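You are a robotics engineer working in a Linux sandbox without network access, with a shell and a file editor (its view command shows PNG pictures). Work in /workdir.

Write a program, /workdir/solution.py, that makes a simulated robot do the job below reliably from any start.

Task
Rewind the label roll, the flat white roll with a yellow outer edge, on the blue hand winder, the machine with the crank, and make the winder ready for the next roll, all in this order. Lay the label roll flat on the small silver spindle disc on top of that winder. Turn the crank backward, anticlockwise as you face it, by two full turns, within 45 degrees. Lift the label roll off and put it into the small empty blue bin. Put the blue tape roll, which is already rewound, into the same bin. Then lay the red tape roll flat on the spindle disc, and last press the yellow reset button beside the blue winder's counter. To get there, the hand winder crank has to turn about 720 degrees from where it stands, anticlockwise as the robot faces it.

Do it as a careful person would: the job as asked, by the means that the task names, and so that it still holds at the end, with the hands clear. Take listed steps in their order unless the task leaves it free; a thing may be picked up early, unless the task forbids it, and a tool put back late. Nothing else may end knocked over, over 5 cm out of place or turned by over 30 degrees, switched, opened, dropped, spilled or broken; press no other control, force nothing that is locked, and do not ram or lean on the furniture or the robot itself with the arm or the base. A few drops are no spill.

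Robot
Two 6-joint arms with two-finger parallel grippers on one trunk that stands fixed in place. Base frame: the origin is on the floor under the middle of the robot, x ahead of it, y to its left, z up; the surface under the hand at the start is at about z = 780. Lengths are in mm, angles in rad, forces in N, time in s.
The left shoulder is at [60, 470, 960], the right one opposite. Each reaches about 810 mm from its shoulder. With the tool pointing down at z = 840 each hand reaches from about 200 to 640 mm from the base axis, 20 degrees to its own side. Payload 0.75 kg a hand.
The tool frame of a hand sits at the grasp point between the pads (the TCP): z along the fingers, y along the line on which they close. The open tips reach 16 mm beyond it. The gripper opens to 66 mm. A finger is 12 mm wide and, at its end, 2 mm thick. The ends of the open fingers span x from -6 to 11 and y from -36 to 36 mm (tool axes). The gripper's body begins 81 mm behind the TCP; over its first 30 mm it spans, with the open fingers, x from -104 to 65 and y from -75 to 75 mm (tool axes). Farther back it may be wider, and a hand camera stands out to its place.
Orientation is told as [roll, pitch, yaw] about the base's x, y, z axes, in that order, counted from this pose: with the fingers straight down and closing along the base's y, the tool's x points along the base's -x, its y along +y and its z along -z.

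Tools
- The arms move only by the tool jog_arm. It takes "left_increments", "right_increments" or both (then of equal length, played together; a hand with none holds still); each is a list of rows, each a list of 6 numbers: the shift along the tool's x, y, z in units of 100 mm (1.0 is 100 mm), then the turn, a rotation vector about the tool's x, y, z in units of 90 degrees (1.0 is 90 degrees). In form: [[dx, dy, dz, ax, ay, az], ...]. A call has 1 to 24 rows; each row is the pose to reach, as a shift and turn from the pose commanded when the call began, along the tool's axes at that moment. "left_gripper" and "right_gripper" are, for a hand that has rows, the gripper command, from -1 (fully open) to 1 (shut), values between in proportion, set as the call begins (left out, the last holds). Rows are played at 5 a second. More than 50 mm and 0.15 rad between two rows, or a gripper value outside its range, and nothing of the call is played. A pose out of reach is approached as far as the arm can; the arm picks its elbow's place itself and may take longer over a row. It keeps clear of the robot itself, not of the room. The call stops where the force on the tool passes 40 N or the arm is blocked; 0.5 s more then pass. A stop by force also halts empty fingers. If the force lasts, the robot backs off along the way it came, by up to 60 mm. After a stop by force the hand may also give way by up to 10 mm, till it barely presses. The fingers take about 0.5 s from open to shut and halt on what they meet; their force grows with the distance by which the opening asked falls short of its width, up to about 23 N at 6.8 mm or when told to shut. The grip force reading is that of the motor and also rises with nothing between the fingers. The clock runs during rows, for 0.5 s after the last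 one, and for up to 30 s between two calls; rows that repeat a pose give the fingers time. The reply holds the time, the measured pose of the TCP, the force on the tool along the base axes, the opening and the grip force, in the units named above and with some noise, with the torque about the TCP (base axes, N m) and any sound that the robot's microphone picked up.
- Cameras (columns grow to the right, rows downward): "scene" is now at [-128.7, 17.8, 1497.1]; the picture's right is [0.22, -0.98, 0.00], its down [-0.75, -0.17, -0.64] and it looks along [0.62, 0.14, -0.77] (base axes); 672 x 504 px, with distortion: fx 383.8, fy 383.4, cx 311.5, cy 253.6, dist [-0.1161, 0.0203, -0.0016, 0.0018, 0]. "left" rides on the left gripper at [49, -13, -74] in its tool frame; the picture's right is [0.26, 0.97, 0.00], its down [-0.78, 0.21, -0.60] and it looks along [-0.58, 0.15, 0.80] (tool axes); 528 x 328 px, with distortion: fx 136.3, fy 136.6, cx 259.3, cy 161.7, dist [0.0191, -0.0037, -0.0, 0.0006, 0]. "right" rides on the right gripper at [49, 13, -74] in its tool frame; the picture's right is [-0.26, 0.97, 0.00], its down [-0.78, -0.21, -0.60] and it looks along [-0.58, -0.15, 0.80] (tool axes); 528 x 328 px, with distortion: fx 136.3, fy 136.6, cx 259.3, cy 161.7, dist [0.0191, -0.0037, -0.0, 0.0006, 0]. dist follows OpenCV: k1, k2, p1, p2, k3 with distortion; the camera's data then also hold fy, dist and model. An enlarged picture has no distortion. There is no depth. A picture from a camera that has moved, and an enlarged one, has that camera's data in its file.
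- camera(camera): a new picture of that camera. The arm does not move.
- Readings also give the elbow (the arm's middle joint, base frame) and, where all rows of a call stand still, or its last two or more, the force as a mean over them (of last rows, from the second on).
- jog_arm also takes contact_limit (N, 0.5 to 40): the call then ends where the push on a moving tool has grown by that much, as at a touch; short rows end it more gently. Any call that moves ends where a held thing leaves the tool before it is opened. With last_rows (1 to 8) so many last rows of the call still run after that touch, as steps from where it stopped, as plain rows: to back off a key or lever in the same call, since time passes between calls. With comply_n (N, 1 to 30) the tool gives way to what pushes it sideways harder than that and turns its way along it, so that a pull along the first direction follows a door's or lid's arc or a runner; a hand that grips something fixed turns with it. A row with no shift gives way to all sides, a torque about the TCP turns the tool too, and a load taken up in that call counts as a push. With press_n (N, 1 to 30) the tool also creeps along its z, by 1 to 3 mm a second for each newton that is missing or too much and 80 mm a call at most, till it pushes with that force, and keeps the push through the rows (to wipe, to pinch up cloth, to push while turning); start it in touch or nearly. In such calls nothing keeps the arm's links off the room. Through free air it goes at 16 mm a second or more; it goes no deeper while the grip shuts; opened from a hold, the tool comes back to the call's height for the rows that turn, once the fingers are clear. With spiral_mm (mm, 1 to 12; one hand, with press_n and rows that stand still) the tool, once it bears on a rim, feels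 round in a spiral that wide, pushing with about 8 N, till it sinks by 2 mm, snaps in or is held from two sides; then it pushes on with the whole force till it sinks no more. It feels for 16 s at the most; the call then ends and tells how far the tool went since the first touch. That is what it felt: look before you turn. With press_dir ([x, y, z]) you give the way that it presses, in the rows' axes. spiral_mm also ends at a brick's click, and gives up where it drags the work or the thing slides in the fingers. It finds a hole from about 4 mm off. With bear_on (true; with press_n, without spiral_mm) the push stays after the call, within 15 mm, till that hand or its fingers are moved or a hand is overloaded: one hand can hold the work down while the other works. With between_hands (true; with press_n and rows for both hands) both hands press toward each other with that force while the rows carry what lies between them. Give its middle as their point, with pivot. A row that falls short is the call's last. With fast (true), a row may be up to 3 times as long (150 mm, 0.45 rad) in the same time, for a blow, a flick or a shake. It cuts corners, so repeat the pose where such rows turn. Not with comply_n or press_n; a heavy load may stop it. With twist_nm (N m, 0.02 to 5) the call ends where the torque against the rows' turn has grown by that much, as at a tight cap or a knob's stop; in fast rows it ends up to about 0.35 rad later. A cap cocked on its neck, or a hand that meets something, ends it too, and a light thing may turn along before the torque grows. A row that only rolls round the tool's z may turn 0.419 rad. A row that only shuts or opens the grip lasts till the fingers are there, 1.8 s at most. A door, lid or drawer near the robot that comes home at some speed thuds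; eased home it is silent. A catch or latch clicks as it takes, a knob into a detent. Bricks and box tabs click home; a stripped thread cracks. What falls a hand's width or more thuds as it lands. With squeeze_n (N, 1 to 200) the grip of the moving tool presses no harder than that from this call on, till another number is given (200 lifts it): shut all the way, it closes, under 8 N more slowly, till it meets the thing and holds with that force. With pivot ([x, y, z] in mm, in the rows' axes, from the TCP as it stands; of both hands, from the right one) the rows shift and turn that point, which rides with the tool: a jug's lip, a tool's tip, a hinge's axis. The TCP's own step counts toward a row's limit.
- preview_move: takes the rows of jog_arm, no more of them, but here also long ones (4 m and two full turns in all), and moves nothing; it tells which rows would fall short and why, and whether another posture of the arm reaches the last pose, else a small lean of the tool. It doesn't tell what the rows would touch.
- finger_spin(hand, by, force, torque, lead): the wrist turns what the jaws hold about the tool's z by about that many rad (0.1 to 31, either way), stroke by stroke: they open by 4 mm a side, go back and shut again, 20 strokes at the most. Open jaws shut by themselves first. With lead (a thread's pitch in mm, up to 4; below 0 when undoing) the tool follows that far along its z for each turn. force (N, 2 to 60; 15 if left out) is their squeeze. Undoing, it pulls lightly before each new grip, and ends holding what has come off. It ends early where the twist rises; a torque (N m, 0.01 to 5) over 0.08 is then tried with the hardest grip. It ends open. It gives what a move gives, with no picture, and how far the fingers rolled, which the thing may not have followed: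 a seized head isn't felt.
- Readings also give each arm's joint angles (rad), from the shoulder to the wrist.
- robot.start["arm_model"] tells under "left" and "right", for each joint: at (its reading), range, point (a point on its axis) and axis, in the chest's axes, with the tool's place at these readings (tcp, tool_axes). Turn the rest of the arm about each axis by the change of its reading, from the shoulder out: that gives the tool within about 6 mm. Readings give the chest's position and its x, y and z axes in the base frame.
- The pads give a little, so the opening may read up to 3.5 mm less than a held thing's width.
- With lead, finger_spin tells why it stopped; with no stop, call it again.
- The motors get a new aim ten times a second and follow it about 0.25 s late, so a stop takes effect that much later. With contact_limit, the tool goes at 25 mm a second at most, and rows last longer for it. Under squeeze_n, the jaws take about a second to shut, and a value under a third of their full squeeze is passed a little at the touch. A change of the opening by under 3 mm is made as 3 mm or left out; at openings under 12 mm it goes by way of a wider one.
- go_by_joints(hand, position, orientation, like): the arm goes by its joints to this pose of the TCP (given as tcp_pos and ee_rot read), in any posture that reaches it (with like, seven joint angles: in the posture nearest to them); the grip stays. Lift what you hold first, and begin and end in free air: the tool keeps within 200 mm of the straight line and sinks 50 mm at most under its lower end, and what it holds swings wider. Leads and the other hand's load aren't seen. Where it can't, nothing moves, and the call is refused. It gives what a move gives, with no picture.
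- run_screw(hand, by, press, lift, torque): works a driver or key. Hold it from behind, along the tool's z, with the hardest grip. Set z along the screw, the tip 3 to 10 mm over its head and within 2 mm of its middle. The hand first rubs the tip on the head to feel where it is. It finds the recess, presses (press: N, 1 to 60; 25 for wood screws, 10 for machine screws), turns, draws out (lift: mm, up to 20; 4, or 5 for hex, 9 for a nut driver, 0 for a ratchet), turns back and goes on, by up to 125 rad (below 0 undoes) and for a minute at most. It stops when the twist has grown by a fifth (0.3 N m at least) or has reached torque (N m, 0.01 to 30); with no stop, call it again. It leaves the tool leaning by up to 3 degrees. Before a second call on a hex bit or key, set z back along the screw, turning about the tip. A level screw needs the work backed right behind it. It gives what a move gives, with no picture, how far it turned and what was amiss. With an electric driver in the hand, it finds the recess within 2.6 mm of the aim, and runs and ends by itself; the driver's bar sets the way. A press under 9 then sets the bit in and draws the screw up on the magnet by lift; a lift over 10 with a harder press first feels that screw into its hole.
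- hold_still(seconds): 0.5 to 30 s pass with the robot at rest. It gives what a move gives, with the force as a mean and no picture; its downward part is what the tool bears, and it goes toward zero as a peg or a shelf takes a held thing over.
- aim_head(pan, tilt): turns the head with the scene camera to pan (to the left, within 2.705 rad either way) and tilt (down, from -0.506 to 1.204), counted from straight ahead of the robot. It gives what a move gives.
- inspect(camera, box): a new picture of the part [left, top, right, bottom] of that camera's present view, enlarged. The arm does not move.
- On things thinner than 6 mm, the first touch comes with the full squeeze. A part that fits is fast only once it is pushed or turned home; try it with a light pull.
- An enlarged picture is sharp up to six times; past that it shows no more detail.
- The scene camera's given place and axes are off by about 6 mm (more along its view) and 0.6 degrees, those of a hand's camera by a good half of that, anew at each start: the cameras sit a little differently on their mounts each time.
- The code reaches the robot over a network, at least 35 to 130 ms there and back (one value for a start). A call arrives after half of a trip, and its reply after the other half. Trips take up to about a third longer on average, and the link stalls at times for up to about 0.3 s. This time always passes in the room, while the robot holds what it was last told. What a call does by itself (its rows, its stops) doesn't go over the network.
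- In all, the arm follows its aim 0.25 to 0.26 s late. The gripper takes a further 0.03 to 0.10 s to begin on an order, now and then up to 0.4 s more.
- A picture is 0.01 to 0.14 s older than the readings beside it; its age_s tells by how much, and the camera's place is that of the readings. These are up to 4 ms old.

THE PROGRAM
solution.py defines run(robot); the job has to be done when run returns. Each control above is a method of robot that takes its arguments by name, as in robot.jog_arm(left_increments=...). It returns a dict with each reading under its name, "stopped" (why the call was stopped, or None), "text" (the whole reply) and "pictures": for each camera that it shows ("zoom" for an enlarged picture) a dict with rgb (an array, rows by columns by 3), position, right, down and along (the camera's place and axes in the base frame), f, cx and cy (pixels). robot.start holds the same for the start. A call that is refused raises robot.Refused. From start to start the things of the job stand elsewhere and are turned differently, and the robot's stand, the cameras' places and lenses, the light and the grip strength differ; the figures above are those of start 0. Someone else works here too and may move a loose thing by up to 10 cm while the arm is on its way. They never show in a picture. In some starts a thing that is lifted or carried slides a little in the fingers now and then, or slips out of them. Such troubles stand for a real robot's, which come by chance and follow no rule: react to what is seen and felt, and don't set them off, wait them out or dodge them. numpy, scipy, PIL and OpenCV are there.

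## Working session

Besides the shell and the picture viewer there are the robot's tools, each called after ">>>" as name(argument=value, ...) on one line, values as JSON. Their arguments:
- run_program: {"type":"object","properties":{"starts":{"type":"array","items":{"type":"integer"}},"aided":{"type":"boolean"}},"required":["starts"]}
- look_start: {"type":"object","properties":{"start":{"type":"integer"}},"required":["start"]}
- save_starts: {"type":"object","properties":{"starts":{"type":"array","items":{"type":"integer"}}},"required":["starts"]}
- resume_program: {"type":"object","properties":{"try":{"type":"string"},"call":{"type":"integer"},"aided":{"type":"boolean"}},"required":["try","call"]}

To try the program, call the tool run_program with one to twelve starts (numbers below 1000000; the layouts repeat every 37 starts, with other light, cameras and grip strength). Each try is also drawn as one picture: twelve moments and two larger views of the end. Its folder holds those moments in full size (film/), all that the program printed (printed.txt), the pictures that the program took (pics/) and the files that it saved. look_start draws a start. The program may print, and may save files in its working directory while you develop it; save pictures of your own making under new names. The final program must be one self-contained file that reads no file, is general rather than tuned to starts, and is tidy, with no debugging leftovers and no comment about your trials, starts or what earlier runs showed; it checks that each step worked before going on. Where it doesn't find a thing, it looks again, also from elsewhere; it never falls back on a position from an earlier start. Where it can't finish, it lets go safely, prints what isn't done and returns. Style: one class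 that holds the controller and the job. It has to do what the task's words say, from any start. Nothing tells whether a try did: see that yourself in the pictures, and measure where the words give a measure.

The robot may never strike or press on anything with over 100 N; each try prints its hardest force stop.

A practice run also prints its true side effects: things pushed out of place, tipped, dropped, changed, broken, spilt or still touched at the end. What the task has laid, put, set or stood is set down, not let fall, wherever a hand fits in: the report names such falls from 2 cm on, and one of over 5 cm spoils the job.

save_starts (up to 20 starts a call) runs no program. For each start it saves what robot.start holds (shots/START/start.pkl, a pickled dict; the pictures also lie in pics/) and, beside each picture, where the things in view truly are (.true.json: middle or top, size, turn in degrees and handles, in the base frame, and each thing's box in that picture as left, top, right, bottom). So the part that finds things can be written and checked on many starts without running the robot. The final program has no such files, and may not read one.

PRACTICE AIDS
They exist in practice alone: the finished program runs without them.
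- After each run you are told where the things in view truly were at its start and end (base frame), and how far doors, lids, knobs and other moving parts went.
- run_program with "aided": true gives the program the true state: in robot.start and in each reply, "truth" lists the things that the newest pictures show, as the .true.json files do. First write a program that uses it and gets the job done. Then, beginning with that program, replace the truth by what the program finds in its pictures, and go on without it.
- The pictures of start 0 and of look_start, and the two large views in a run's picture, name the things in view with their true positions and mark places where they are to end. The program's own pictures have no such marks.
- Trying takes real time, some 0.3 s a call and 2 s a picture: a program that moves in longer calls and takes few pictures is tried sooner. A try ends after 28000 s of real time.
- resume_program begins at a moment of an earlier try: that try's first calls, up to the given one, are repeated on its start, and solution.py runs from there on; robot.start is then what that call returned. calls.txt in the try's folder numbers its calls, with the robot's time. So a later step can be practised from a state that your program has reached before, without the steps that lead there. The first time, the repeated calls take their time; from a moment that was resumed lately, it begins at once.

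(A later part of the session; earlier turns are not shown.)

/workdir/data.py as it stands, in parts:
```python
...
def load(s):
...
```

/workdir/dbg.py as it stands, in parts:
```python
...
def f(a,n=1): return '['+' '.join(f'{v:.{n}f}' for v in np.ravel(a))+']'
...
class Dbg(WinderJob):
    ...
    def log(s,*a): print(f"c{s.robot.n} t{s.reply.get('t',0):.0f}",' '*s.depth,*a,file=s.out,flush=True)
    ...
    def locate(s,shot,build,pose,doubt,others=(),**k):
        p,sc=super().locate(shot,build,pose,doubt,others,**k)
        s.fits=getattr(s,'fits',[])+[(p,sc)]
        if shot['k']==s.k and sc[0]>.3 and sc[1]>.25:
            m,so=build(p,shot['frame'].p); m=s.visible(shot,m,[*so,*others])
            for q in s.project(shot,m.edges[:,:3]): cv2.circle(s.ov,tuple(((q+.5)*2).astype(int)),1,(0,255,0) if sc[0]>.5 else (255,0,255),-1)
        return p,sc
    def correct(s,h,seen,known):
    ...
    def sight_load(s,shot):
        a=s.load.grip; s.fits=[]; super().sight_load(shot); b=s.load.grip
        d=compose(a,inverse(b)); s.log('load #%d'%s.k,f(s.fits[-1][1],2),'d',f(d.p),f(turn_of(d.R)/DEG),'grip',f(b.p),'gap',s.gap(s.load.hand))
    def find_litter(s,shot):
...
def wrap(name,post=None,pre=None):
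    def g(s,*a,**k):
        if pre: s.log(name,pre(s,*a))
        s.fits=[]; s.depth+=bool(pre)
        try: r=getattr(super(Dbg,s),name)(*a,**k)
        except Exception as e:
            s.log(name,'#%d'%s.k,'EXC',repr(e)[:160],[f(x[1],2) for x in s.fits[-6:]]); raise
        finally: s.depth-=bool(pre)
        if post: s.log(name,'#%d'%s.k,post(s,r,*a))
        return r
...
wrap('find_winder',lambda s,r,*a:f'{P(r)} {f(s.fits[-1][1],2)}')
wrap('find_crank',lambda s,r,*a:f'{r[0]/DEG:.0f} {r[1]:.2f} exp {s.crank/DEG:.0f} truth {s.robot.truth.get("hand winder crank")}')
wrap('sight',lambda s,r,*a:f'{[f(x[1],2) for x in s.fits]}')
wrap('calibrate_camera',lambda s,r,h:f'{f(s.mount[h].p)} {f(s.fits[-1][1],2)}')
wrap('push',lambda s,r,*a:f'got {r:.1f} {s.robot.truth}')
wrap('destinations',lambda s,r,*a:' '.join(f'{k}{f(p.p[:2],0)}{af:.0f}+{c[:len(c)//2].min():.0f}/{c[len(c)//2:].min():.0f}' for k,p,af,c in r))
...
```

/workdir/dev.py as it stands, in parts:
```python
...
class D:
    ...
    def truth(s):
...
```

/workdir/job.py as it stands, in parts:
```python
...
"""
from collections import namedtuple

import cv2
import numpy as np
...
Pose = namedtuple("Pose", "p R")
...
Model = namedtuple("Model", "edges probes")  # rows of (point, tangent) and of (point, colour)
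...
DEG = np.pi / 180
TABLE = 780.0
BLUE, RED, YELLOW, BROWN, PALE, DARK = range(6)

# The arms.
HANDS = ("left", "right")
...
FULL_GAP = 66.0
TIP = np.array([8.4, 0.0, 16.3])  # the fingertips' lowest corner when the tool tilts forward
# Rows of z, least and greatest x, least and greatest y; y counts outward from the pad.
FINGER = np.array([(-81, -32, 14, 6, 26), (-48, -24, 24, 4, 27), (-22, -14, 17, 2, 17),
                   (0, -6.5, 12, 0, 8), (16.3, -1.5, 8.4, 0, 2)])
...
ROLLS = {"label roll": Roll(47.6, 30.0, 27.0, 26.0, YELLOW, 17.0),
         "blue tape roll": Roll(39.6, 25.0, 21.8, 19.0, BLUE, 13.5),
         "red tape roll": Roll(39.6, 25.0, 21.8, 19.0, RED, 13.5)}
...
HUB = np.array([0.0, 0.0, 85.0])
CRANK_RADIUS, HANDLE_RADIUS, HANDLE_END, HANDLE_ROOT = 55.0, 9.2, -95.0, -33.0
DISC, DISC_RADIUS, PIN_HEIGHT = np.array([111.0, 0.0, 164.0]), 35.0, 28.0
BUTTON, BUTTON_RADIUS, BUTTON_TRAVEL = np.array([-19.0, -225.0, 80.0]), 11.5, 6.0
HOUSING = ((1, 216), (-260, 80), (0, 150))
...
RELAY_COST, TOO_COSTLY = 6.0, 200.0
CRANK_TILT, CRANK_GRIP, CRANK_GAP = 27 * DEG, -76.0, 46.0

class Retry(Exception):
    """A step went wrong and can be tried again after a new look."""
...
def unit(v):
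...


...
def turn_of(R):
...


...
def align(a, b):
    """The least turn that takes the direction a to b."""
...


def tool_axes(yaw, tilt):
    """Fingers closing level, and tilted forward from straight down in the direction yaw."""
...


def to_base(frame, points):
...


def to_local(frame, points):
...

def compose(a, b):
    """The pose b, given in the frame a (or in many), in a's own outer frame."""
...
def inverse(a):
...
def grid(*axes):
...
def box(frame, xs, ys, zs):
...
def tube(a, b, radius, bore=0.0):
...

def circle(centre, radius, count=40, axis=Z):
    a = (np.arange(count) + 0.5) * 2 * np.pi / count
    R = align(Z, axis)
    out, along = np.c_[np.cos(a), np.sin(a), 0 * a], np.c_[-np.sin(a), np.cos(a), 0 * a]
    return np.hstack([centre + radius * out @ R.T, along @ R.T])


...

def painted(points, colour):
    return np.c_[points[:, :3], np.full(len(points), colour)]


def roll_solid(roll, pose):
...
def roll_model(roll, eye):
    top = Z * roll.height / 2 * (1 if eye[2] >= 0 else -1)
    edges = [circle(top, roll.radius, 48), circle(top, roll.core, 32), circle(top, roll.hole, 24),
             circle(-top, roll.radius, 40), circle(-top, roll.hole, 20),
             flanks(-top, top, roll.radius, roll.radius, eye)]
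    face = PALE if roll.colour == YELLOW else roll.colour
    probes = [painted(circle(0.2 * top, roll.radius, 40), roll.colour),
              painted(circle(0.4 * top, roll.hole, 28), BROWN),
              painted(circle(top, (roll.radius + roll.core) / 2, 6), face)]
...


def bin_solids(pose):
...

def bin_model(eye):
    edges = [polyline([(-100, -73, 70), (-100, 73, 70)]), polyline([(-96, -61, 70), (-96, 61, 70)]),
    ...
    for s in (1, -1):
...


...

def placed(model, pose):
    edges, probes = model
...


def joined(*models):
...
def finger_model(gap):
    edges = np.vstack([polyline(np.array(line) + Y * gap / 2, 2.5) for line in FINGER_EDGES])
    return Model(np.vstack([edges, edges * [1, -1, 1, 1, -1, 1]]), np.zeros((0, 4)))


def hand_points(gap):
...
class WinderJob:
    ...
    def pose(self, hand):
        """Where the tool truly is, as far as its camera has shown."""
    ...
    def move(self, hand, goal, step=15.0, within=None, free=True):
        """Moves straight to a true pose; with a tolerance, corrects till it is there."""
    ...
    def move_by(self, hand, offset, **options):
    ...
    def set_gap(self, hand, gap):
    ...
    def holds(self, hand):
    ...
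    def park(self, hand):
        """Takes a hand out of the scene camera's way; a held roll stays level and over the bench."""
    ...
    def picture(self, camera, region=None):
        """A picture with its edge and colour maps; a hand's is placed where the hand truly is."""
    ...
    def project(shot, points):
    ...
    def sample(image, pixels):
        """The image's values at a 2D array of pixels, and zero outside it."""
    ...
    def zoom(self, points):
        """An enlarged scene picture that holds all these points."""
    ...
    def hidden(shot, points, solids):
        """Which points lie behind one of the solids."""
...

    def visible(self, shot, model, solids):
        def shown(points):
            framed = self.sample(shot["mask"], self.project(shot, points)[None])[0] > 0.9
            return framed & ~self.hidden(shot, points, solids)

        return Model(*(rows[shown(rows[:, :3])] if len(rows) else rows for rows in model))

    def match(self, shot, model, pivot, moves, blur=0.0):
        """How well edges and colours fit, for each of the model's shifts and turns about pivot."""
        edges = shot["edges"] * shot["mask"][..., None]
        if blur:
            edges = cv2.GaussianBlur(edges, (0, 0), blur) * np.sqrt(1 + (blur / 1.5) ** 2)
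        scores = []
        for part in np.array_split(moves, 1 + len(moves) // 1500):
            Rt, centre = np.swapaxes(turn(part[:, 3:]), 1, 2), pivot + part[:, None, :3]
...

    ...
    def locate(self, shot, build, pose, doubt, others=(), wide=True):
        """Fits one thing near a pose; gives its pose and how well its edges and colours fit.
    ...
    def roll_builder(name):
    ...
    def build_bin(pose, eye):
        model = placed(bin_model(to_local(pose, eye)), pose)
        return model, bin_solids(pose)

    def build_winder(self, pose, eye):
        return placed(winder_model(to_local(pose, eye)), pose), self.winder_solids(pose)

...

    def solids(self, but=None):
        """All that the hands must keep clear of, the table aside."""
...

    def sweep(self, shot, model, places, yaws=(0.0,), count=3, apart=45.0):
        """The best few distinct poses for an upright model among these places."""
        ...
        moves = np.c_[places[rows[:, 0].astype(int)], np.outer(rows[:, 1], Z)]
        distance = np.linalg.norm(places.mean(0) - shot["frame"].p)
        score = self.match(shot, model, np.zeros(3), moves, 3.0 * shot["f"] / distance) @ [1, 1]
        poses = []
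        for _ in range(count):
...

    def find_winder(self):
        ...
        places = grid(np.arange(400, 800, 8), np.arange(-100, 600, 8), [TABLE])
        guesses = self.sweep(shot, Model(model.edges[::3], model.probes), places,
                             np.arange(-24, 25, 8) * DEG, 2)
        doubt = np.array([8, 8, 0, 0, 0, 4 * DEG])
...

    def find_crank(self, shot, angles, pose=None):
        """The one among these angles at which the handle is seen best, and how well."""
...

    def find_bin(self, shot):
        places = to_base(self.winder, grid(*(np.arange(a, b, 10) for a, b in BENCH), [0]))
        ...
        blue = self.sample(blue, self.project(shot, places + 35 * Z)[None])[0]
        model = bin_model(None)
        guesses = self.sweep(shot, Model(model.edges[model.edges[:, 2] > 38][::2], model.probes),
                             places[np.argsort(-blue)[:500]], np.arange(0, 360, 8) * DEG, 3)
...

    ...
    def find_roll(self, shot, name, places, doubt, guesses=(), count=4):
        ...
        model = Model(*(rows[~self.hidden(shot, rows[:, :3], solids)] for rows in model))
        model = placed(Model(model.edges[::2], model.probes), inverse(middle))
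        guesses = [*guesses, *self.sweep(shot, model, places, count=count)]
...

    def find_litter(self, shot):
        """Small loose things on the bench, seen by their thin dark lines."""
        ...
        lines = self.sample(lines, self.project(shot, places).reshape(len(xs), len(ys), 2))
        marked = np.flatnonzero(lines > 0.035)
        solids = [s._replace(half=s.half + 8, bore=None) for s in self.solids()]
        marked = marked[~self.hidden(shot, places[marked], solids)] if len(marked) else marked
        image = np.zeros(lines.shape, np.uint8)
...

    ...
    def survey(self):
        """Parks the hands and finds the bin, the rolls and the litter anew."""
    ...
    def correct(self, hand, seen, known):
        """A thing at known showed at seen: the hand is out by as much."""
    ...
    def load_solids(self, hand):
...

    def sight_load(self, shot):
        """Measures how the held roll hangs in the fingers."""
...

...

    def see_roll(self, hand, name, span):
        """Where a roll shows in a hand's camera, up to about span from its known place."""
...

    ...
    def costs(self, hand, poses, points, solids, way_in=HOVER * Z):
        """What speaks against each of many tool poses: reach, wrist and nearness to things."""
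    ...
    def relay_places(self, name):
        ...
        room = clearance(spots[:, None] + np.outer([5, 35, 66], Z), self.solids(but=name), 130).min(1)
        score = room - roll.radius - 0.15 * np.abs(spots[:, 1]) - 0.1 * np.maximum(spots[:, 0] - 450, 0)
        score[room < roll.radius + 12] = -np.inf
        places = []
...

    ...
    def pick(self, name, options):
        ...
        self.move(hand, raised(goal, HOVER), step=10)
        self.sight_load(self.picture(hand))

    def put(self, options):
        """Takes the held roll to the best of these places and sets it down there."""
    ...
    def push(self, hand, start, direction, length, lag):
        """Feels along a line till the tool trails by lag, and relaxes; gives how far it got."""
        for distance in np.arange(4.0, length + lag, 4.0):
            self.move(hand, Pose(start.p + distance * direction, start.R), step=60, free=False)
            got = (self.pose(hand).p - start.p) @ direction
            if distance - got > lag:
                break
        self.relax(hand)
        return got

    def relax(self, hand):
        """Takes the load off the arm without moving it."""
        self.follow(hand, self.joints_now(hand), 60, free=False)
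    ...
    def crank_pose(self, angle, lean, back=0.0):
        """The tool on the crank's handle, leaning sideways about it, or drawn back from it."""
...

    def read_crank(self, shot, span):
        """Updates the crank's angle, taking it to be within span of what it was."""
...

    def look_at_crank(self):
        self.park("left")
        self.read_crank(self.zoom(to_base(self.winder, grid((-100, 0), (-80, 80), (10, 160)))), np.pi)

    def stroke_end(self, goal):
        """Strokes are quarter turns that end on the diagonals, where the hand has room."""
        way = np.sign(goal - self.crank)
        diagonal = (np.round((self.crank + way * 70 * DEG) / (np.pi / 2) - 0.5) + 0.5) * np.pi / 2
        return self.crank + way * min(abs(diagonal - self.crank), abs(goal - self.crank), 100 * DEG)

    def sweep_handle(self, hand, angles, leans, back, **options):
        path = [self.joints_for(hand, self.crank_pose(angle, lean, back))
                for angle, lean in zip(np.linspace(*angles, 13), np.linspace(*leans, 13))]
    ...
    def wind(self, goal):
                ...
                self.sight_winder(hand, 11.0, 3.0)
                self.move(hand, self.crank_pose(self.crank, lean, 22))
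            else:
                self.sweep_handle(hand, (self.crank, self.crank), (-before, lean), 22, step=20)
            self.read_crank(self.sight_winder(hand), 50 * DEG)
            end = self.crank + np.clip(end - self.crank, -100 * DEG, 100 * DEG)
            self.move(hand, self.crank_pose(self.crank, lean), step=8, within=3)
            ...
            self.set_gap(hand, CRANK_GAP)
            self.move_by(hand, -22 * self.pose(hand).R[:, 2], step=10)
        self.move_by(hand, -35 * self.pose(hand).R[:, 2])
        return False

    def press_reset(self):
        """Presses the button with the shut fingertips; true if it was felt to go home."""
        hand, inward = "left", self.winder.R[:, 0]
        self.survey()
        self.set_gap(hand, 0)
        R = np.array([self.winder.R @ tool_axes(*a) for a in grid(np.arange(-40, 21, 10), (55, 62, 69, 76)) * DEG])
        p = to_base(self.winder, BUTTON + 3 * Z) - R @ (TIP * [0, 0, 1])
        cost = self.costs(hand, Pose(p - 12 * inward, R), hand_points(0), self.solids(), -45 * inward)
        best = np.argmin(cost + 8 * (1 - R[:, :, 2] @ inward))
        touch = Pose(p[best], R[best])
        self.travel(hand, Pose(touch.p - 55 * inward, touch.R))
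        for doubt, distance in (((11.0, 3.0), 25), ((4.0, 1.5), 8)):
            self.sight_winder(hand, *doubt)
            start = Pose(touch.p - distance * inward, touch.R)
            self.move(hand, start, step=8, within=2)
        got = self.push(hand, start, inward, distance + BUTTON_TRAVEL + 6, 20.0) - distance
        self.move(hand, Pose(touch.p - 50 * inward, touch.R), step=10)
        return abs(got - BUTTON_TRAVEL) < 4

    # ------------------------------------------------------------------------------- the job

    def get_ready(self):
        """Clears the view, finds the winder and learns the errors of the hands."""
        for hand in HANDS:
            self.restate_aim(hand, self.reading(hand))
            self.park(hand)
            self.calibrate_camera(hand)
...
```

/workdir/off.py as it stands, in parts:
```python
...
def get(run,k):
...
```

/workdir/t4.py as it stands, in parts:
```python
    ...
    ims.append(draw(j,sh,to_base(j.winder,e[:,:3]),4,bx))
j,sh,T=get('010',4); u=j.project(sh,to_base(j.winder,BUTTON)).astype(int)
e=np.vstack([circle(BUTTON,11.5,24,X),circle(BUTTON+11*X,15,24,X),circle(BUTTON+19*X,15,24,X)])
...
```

View /workdir/v/a.png

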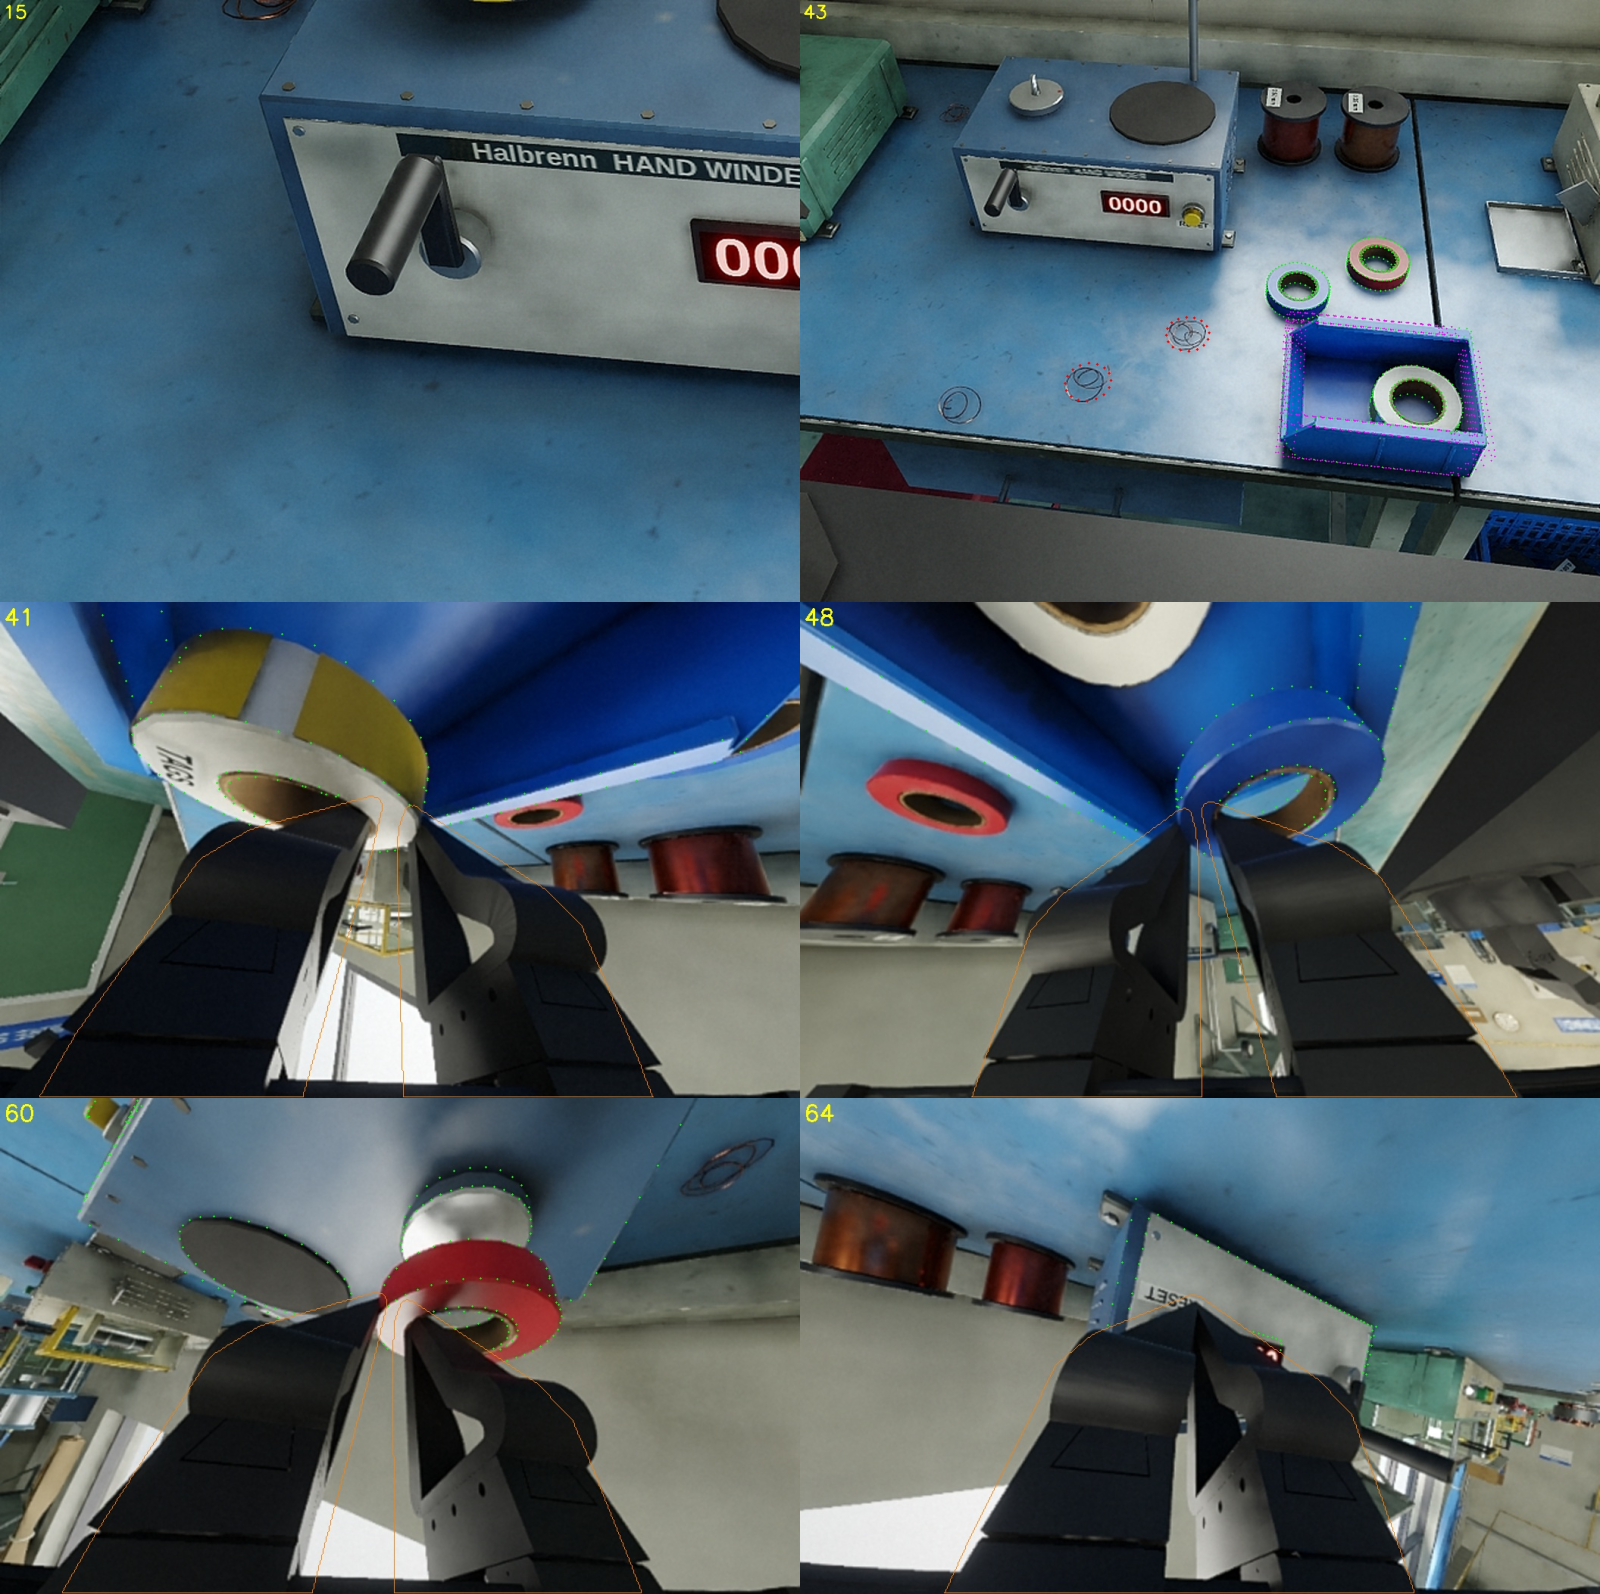

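```bash
cd /workdir; sed -i "s/j,sh,T=get('010',4); u=/sh=get('010',4)[1]; u=/" t4.py; python3 t4.py && echo ok
```

```text
ok
```

View /workdir/v/a.png

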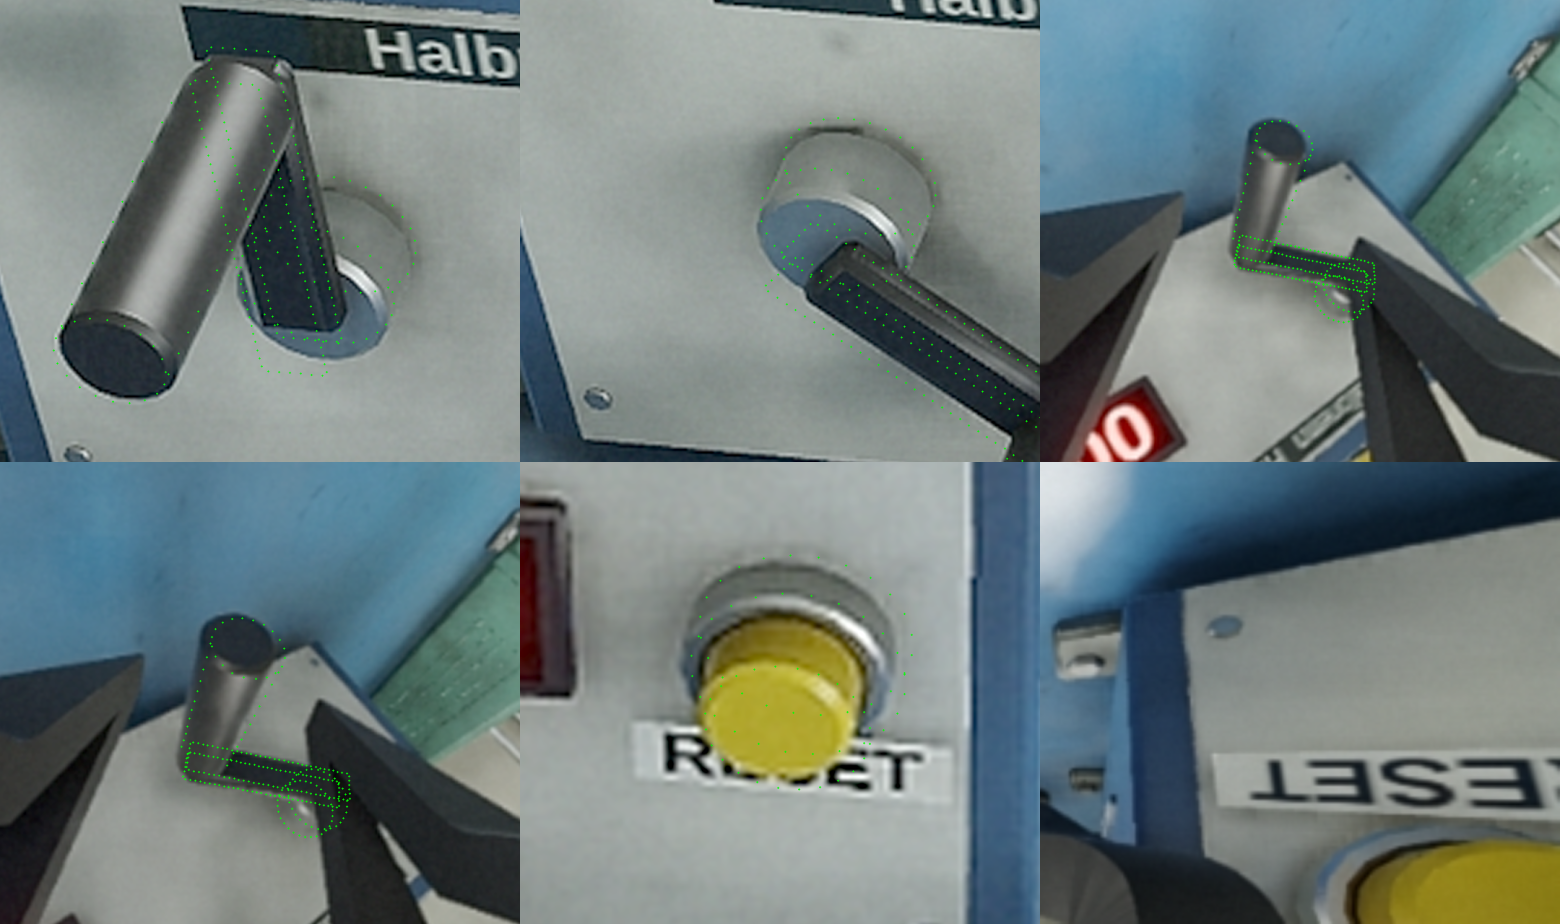

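```bash
cd /workdir; cat > ed.py <<'E'
class Ed:
    def __init__(s,f='job.py'): s.f=f; s.s=open(f).read()
    def rep(s,a,b):
        assert s.s.count(a)==1,(s.s.count(a),a)
        s.s=s.s.replace(a,b)
    def cut(s,a,b,new):
        assert s.s.count(a)==1,(s.s.count(a),a)
        i=s.s.index(a); j=s.s.index(b,i+1); s.s=s.s[:i]+new+s.s[j:]
    def save(s): compile(s.s,s.f,'exec'); open(s.f,'w').write(s.s)
E
python3 - <<'E'
from ed import Ed
e=Ed()
e.rep("(-81, -32, 14, 6, 26), (-48, -24, 24, 4, 27)","(-81, -22, 16, 10, 28), (-48, -23, 28, 5, 31)")
e.rep("HANDLE_END, HANDLE_ROOT = 55.0, 9.2, -95.0, -33.0","HANDLE_END, HANDLE_ROOT = 55.0, 9.2, -95.0, -30.0\nARM_PLACE, ARM_RADIUS = -23.5, 6.3")
e.rep("TABLE = 780.0\n","TABLE = 780.0\nSTEP = 2.5  # between the points of a model's edge\n")
e.cut("def circle(centre","def painted(",'''def circle(centre, radius, count=None, axis=Z):
    count = count or round(2 * np.pi * radius / STEP)
    a = (np.arange(count) + 0.5) * 2 * np.pi / count
    R = align(Z, axis)
    out, along = np.c_[np.cos(a), np.sin(a), 0 * a], np.c_[-np.sin(a), np.cos(a), 0 * a]
    return np.hstack([centre + radius * out @ R.T, along @ R.T])


def polyline(corners):
    corners, rows = np.array(corners, float), []
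    for a, b in zip(corners, corners[1:]):
        count = max(1, round(np.linalg.norm(b - a) / STEP))
        points = a + np.outer((np.arange(count) + 0.5) / count, b - a)
        rows.append(np.hstack([points, np.tile(unit(b - a), (count, 1))]))
    return np.vstack(rows)


def panel(x, ys, zs):
    return polyline([(x, ys[i], zs[j]) for i, j in ((0, 0), (1, 0), (1, 1), (0, 1), (0, 0))])


def flanks(a, b, radius_a, radius_b, eye):
    """The two outlines of a cylinder or cone from a to b, as seen from eye."""
    axis = unit(b - a)
    view = eye - a - axis * ((eye - a) @ axis)
    cos = min(radius_a / max(np.linalg.norm(view), 1e-6), 0.9)
    outs = [cos * unit(view) + s * np.sqrt(1 - cos ** 2) * unit(np.cross(axis, view)) for s in (1, -1)]
    return np.vstack([polyline([a + radius_a * out, b + radius_b * out]) for out in outs])


''')
e.rep('''circle(top, roll.radius, 48), circle(top, roll.core, 32), circle(top, roll.hole, 24),
             circle(-top, roll.radius, 40), circle(-top, roll.hole, 20),
''','''circle(top, roll.radius), circle(top, roll.core), circle(top, roll.hole),
             circle(-top, roll.radius), circle(-top, roll.hole),
''')
e.cut("def bin_model(eye)","def placed(",'''def bin_model():
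    edges = [polyline([(x, -y, z), (x, y, z)]) for x, y, z in (
        (-100, 73, 70), (-96, 61, 70), (100, 70, 40), (95, 64, 40), (-96, 64, 5), (77, 64, 5))]
    probes = [grid([-98], np.arange(-50, 51, 20), [25, 50]), grid([88], np.arange(-50, 51, 20), [22])]
    for s in (1, -1):
        lines = ([(-100, 73, 70), (68, 73, 70), (68, 61, 70), (-96, 61, 70)],
                 [(68, 68, 66), (100, 68, 40), (79, 69, 0), (-100, 69, 0), (-100, 69, 64)],
                 [(95, 64, 40), (77, 64, 5), (-96, 64, 5), (-96, 64, 62)])
        edges += [polyline(np.array(line) * [1, s, 1]) for line in lines]
        probes.append(grid(np.arange(-80, 61, 20), [66 * s], [25, 48]))
    return Model(np.vstack(edges), painted(np.vstack(probes), BLUE))


def handle_place(angle):
    """The crank handle's axis; the angle counts anticlockwise from the top."""
    return HUB + CRANK_RADIUS * np.array([0, np.sin(angle), np.cos(angle)])


def crank_tubes(angle):
    handle = handle_place(angle)
    return ((handle + HANDLE_END * X, handle + HANDLE_ROOT * X, HANDLE_RADIUS),
            (HUB + ARM_PLACE * X, handle + ARM_PLACE * X, ARM_RADIUS))


def crank_model(angle, eye):
    tubes = crank_tubes(angle)
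    edges = [circle(tubes[0][0], HANDLE_RADIUS, axis=X)] + [flanks(a, b, r, r, eye) for a, b, r in tubes]
    return Model(np.vstack(edges), painted(circle(tubes[0][0], HANDLE_RADIUS / 2, 8, X), DARK))


def winder_model(eye):
    (front, back), (right, left), (_, top) = HOUSING
    edges = [panel(0, (-250, 70), (10, 140)), panel(0, (-200, 20), (124, 136)),
             panel(-4, (-194, -106), (66, 102)), circle(HUB - 14 * X, 13.5, axis=X),
             circle(BUTTON, BUTTON_RADIUS, axis=X), circle(BUTTON + 11 * X, 14.5, axis=X),
             flanks(BUTTON, BUTTON + 11 * X, BUTTON_RADIUS, BUTTON_RADIUS, eye),
             polyline([(front, left, 0), (front, left, top), (back, left, top), (back, right, top),
                       (front, right, top), (front, right, 0)]),
             polyline([(front, left, top), (front, right, top)]),
             circle(DISC, DISC_RADIUS), circle(DISC - 12 * Z, DISC_RADIUS),
             flanks(DISC, DISC + PIN_HEIGHT * Z, 5.8, 3.0, eye), circle(np.array([107.0, -170, top + 3]), 70)]
    probes = [painted(grid([-4], np.arange(-180, -119, 12), [74, 95]), RED),
              painted(circle(BUTTON, 5, 8, X), YELLOW), painted(circle(DISC, 20, 8), PALE),
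              painted(grid([0], [-80, -50, 45], [30, 70, 110]), PALE)]
    return Model(np.vstack(edges), np.vstack(probes))


''')
e.rep("polyline(np.array(line) + Y * gap / 2, 2.5)","polyline(np.array(line) + Y * gap / 2)")
e.cut("    def visible(self","    def match(self",'''    def visible(self, shot, model, solids):
        """The part of a model that shows in a picture, its edge points spaced evenly there."""
        def shown(rows):
            if len(rows):
                rows = rows[self.sample(shot["mask"], self.project(shot, rows[:, :3])[None])[0] > 0.9]
            return rows[~self.hidden(shot, rows[:, :3], solids)]

        edges = shown(model.edges)
        ends = [self.project(shot, edges[:, :3] + along * edges[:, 3:]) for along in (0, STEP)]
        lengths = np.linalg.norm(ends[1] - ends[0], axis=1)
        marks = np.floor(np.cumsum(lengths) / max(2.5, lengths.sum() / 280))
        return Model(edges[np.diff(marks, prepend=0) > 0], shown(model.probes))

''')
e.rep('''        model = placed(bin_model(to_local(pose, eye)), pose)
        return model, bin_solids(pose)
''','''        return placed(bin_model(), pose), bin_solids(pose)
''')
e.cut("    def build_winder(self","    def solids(self",'''    def build_winder(self, pose, eye, crank=None):
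        """The winder; with the crank's angle, the crank is a part of its model."""
        model = winder_model(to_local(pose, eye))
        if crank is not None:
            model = joined(model, crank_model(crank, to_local(pose, eye)))
        return placed(model, pose), self.winder_solids(pose, crank)

    def winder_solids(self, pose, crank=None):
        tubes = ((DISC - 12 * Z, DISC, DISC_RADIUS), (DISC, DISC + PIN_HEIGHT * Z, 3.5),
                 (BUTTON, BUTTON * [0, 1, 1], BUTTON_RADIUS), (HUB - 14 * X, HUB, 13.5),
                 *crank_tubes(self.crank if crank is None else crank))
        return [box(pose, *HOUSING)] + [tube(to_base(pose, a), to_base(pose, b), r) for a, b, r in tubes]

''')
e.rep('''        distance = np.linalg.norm(places.mean(0) - shot["frame"].p)
''','''        distance = np.linalg.norm(places.mean(0) - shot["frame"].p)
        model = Model(model.edges[::1 + len(model.edges) // 150], model.probes)
''')
e.rep('''self.sweep(shot, Model(model.edges[::3], model.probes), places,
                             np.arange(-24, 25, 8) * DEG, 2)''','''self.sweep(shot, model, places, np.arange(-24, 25, 8) * DEG, 2)''')
e.cut("    def find_crank(self","    def find_bin(self",'')
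e.rep("model = bin_model(None)","model = bin_model()")
e.rep("model.edges[model.edges[:, 2] > 38][::2]","model.edges[model.edges[:, 2] > 38]")
e.rep("placed(Model(model.edges[::2], model.probes), inverse(middle))","placed(model, inverse(middle))")
e.rep('''        marked = np.flatnonzero(lines > 0.035)
''','''        for straight in ((1, 60), (60, 1)):  # the bench's edge and seam
            wide = cv2.dilate(lines, np.ones((3, 3), np.uint8))
            lines = lines * (cv2.morphologyEx(wide, cv2.MORPH_OPEN, np.ones(straight, np.uint8)) < 0.025)
        marked = np.flatnonzero(lines > 0.035)
''')
e.rep("marked[~self.hidden(shot, places[marked], solids)] if len(marked) else marked","marked[~self.hidden(shot, places[marked], solids)]")
e.cut("    def sight_load(self","    def see_roll(self",'''    def look(self, hand):
        """A picture from a hand's camera; it also measures how a held roll hangs in the fingers."""
        shot, tool = self.picture(hand), self.pose(hand)
        if self.holds(hand):
            seen, score = self.locate(shot, self.roll_builder(self.load.name),
                                      compose(tool, inverse(self.load.grip)),
                                      np.array([4, 4, 4, 7 * DEG, 7 * DEG, 0]))
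            if score[0] > 0.35:
                self.load = self.load._replace(grip=compose(inverse(seen), tool))
        return shot

    def sight(self, shot, hand, build, pose, mm, degrees):
        """Where a large thing shows in a hand's picture, and how well it fits there."""
        others = self.load_solids(hand) + [roll_solid(ROLLS[n], p) for n, p in self.rolls.items()]
        pivot = Pose(self.pose(hand).p, np.eye(3))  # the hand's errors turn about the hand
        offset = compose(inverse(pivot), pose)
        seen, score = self.locate(shot, lambda at, eye: build(compose(at, offset), eye), pivot,
                                  np.array([mm] * 3 + [degrees * DEG] * 3), others)
        return compose(seen, offset), score[0]

    def sight_well(self, hand, build, pose, mm, degrees):
        shot = self.look(hand)
        seen, score = max((self.sight(shot, hand, build, pose, mm * k, degrees) for k in (0.6, 1, 1.7)),
                          key=lambda fit: fit[1])
        if score < 0.4:
            raise Retry(f"the {hand} camera does not show what it should")
        return seen

    def sight_winder(self, hand, mm, degrees):
        build = partial(self.build_winder, crank=self.crank)
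        self.correct(hand, self.sight_well(hand, build, self.winder, mm, degrees), self.winder)

    def sight_bin(self, hand, mm, degrees):
        seen = self.sight_well(hand, self.build_bin, self.bin, mm, degrees)
        if np.linalg.norm(seen.p - self.bin.p) > 45 or abs(turn_of(seen.R @ self.bin.R.T)[2]) > 14 * DEG:
            raise Retry("the bin has been moved")
        self.correct(hand, seen, self.bin)

    def sight_crank(self, hand):
        """Finds the hand's place and the crank's angle together."""
        shot, fits, angle = self.look(hand), {}, self.crank
        for offsets in ((0, -10, 10), (-5, 5), (-2.5, 2.5)):
            for crank in angle + np.array(offsets) * DEG:
                fits[crank] = self.sight(shot, hand, partial(self.build_winder, crank=crank), self.winder, 7, 2)
            angle = max(fits, key=lambda crank: fits[crank][1])
        seen, score = fits[angle]
        if score < 0.45:
            raise Retry("the crank is not where it should be")
        self.crank = angle
        self.correct(hand, seen, self.winder)

''')
e.rep("from collections import namedtuple\n","from collections import namedtuple\nfrom functools import partial\n")
e.rep("        self.sight_load(self.picture(hand))\n\n    def put","        self.look(hand)\n\n    def put")
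e.rep("                self.sight_load(self.picture(hand))\n","                self.look(hand)\n")
e.rep('''        score = room - roll.radius - 0.15 * np.abs(spots[:, 1]) - 0.1 * np.maximum(spots[:, 0] - 450, 0)
''','''        far = np.max([np.linalg.norm(spots - self.shoulder[hand], axis=1) for hand in HANDS], 0)
        score = np.minimum(room - roll.radius, 50) - 0.25 * far
''')
e.rep('''            self.move(hand, Pose(start.p + distance * direction, start.R), step=60, free=False)
            got = (self.pose(hand).p - start.p) @ direction
            if distance - got > lag:
                break
        self.relax(hand)
''','''            try:
                self.move(hand, Pose(start.p + distance * direction, start.R), step=60, free=False)
            except Retry:
                break
            if distance - (self.pose(hand).p - start.p) @ direction > lag:
                break
        got = (self.pose(hand).p - start.p) @ direction
        self.relax(hand)
''')
e.cut("    def read_crank(self","    def stroke_end(",'''    def look_at_crank(self):
        """Reads the crank's angle in the scene camera, within half a turn of what it was."""
        self.park("left")
        shot = self.zoom(to_base(self.winder, grid((-100, 0), (-80, 80), (10, 160))))
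        eye, angles = to_local(self.winder, shot["frame"].p), self.crank + np.arange(-180, 180) * DEG
        scores = [self.match(shot, placed(crank_model(angle, eye), self.winder), self.winder.p,
                             np.zeros((1, 6)))[0] @ [1, 0.3] for angle in angles]
        if max(scores) < 0.45:
            raise Retry("the crank is not in sight")
        self.crank = angles[np.argmax(scores)]

''')
e.rep('''self.crank_pose(self.crank, lean, 22))''','''self.crank_pose(self.crank, lean, CRANK_BACK))''')
e.rep('''(-before, lean), 22, step=20)
            self.read_crank(self.sight_winder(hand), 50 * DEG)
''','''(-before, lean), CRANK_BACK, step=20)
            self.sight_crank(hand)
''')
e.rep("-22 * self.pose","-CRANK_BACK * self.pose")
e.rep("CRANK_TILT, CRANK_GRIP, CRANK_GAP = 27 * DEG, -76.0, 46.0","CRANK_TILT, CRANK_GRIP, CRANK_GAP, CRANK_BACK = 27 * DEG, -76.0, 46.0, 35.0")
e.rep("self.move_by(hand, -35 * self.pose","self.move_by(hand, -20 * self.pose")
e.cut("    def press_reset(self","    # ------------------------------------------------------------------------------- the job",'''    def press_reset(self):
        """Presses the button with the shut fingertips; true if it was felt to go home."""
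        hand, inward = "left", self.winder.R[:, 0]
        self.survey()
        stances = grid(np.arange(-40, 21, 10), (55, 62, 69, 76)) * DEG
        R = np.array([self.winder.R @ tool_axes(yaw, tilt) for yaw, tilt in stances])
        p = to_base(self.winder, BUTTON + 2 * Z) - R @ (TIP * Z)
        cost = sum(self.costs(hand, Pose(p - back * inward, R), hand_points(gap), self.solids(), -30 * inward)
                   for back, gap in ((10, 0), (35, FULL_GAP)))
        best = np.argmin(cost + 8 * (1 - R[:, :, 2] @ inward))

        def before_button(distance, height=0.0):
            return Pose(p[best] - distance * inward + height * Z, R[best])

        self.set_gap(hand, FULL_GAP)
        self.travel(hand, before_button(60, 30))
        self.sight_winder(hand, 11.0, 3.0)
        self.move(hand, before_button(25), step=10, within=3)
        self.sight_winder(hand, 4.0, 1.5)
        self.set_gap(hand, 0)
        self.move(hand, before_button(8), step=8, within=2)
        travel = self.push(hand, before_button(8), inward, 8 + BUTTON_TRAVEL + 6, 8.0) - 8
        self.move(hand, before_button(50), step=10)
        return abs(travel - BUTTON_TRAVEL) < 3.5

''')
e.save()
d=Ed('dbg.py')
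d.cut("    def sight_load(s","    def find_litter",'''    def look(s,h):
        if not s.holds(h): return super().look(h)
        a=s.load.grip; s.fits=[]; r=super().look(h); b=s.load.grip
        d=compose(a,inverse(b)); s.log('load #%d'%s.k,f(s.fits[-1][1],2),'d',f(d.p),f(turn_of(d.R)/DEG),'grip',f(b.p),'gap',s.gap(s.load.hand)); return r
    def draw(s,shot,build,p,others=(),col=(0,255,0)):
        m,so=build(p,shot['frame'].p); m=s.visible(shot,m,[*so,*others])
        for q in s.project(shot,m.edges[:,:3]): cv2.circle(s.ov,tuple(((q+.5)*2).astype(int)),1,col,-1)
    def drawbest(s):
        if s.fits:
            p,sc,shot,build,others=max(s.fits,key=lambda x:x[1][0] if x[2]['cam']!='scene' and len(s.fits)!=3 else x[1].prod())
            if shot['k']==s.k: s.draw(shot,build,p,others,(0,255,0) if sc[0]>.45 else (255,0,255))
''')
d.cut("        s.fits=getattr(s,'fits',[])+[(p,sc)]","        return p,sc","        s.fits=getattr(s,'fits',[])+[(p,sc,shot,build,others)]\n")
d.rep("d=compose(a,inverse(b)); s.log(","s.drawbest(); s.fits=[x for x in s.fits]; d=compose(a,inverse(b)); s.log(")
d.rep("'gap',s.gap(s.load.hand)); return r","'gap',s.gap(s.load.hand)); s.fits=[]; return r")
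d.cut("wrap('find_crank'","wrap('calibrate_camera'",'''cr=lambda s,r,*a:f'{s.crank/DEG:.0f} truth {s.robot.truth.get("hand winder crank")} {f([x[1][0] for x in s.fits],2)}'
wrap('look_at_crank',cr); wrap('sight_crank',cr)
wrap('sight_well',lambda s,r,*a:f([x[1][0] for x in s.fits],2))
''')
d.rep("        if post: s.log(name","        if post: s.drawbest(); s.log(name")
d.rep("s.log(name,'#%d'%s.k,'EXC'","s.drawbest(); s.log(name,'#%d'%s.k,'EXC'")
d.rep("f'got {r:.1f} {s.robot.truth}'","f'got {r:.1f} of {a[3]:.0f}'")
d.save()
E
cat > t5.py <<'E'
from off import *
import time
for k in list(range(16,35)):
    j,sh,T=get('010',k)
    if sh['cam']=='scene': continue
    tr=[t['now'] for t in T if t['name']=='hand winder crank']; c=j.crank/DEG; t=time.time(); S=[]
    o=j.sight; 
    def sg(*a): r=o(*a); S.append(r[1]); return r
    j.sight=sg
    try: j.sight_crank('left')
    except Retry as e: print(e)
    print(k,f'exp {c:.0f} got {j.crank/DEG:.0f}',tr,np.array(S),j.shift['left'].round(),(turn_of(j.twist['left'])/DEG).round(1),f'{time.time()-t:.1f}')
E
python3 t5.py
```

```text
16 exp -1 got 1 [0.3] [0.75 0.67 0.68 0.72 0.73 0.75 0.75] [-8.  0. -5.] [ 2.5  1.9 -4.1] 1.9
17 exp -1 got 1 [0.3] [0.78 0.72 0.73 0.78 0.78 0.79 0.76] [-8.  0. -5.] [ 2.3  1.7 -4.5] 1.9
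18 exp 45 got 45 [-43.0] [0.76 0.6  0.7  0.72 0.68 0.74 0.73] [-10.   2.  -7.] [ 1.8  1.8 -3.8] 1.7
19 exp 135 got 123 [-119.0] [0.44 0.57 0.37 0.44 0.45 0.62 0.46] [-9.  2. -9.] [ 0.7  1.7 -5.4] 1.7
20 exp 225 got 225 [-227.6] [0.7  0.6  0.58 0.65 0.65 0.69 0.68] [-10.   2.  -8.] [ 1.6  2.1 -3.5] 1.9
22 exp 228 got 225 [-227.6] [0.77 0.7  0.68 0.77 0.67 0.77 0.76] [-10.   2.  -8.] [ 1.5  2.2 -3.6] 1.9
23 exp 228 got 228 [-227.6] [0.75 0.72 0.61 0.74 0.71 0.75 0.75] [-8.  2. -6.] [ 1.4  2.8 -3.4] 1.8
24 exp 315 got 312 [-315.8] [0.8  0.73 0.66 0.78 0.76 0.81 0.8 ] [-11.  -3.  -8.] [ 1.7  2.5 -4.7] 1.9
25 exp 405 got 415 [-398.3] [0.67 0.65 0.68 0.63 0.67 0.66 0.65] [-27.  -2. -15.] [-0.3 -2.5 -8.5] 1.7
26 exp 495 got 480 [-469.5] [0.36 0.4  0.31 0.51 0.39 0.5  0.48] [-20.  -2. -17.] [ 1.6 -0.7 -6.6] 1.7
27 exp 585 got 578 [-591.4] [0.59 0.63 0.58 0.58 0.62 0.62 0.64] [-17.   1. -10.] [ 1.1 -0.1 -2.7] 1.8
29 exp 592 got 589 [-591.4] [0.79 0.77 0.7  0.78 0.69 0.8  0.77] [-11.   2.  -7.] [ 1.6  1.9 -3.8] 1.8
30 exp 592 got 592 [-591.4] [0.75 0.72 0.62 0.73 0.65 0.74 0.75] [-9.  1. -6.] [ 1.5  2.5 -3.8] 1.7
32 exp 592 got 589 [-591.4] [0.78 0.76 0.7  0.79 0.71 0.78 0.8 ] [-10.   2.  -8.] [ 1.5  2.  -3.8] 1.9
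33 exp 592 got 592 [-591.4] [0.76 0.72 0.61 0.75 0.7  0.76 0.74] [-9.  2. -6.] [ 1.4  2.8 -3.6] 2.0
34 exp 675 got 675 [-675.6] [0.8  0.73 0.72 0.77 0.78 0.79 0.8 ] [-8. -2. -5.] [ 2.1  1.7 -4.6] 1.9
```

```bash
cd /workdir; sed -i 's/crank=crank), self.winder, 7, 2)/crank=crank), self.winder, 5, 1.5)/' job.py; cat > summ.py <<'E'
import sys,glob,re
for d in sorted(glob.glob(f'/workdir/runs/{sys.argv[1]}_*'),key=lambda d:int(d.split('start')[1])):
    L=open(d+'/log.txt').read().split('\n'); o=[]
    for l in L:
        w=l.split()
        if len(w)<3: continue
        if 'EXC' in l:
            m=l[l.index('EXC')+4:][:70]
            if not o or m not in o[-1]: o.append(f'\n   !{w[0]} {w[2]} {w[3]} {m}\n  ')
        elif w[2]=='pick': o.append(w[3][0].upper())
        elif w[2]=='push': o.append(f'{w[5]}/{w[7]}')
        elif w[2]=='sight_crank' and w[6]!='None': o.append(f'{float(w[4])+float(w[6]):+.0f}')
        elif w[2]=='end': o.append(f'{w[1]} cpu{float(w[4]):.0f}')
    print(d.split('/')[-1],' '.join(o))
E
```

```text
(no output)
```

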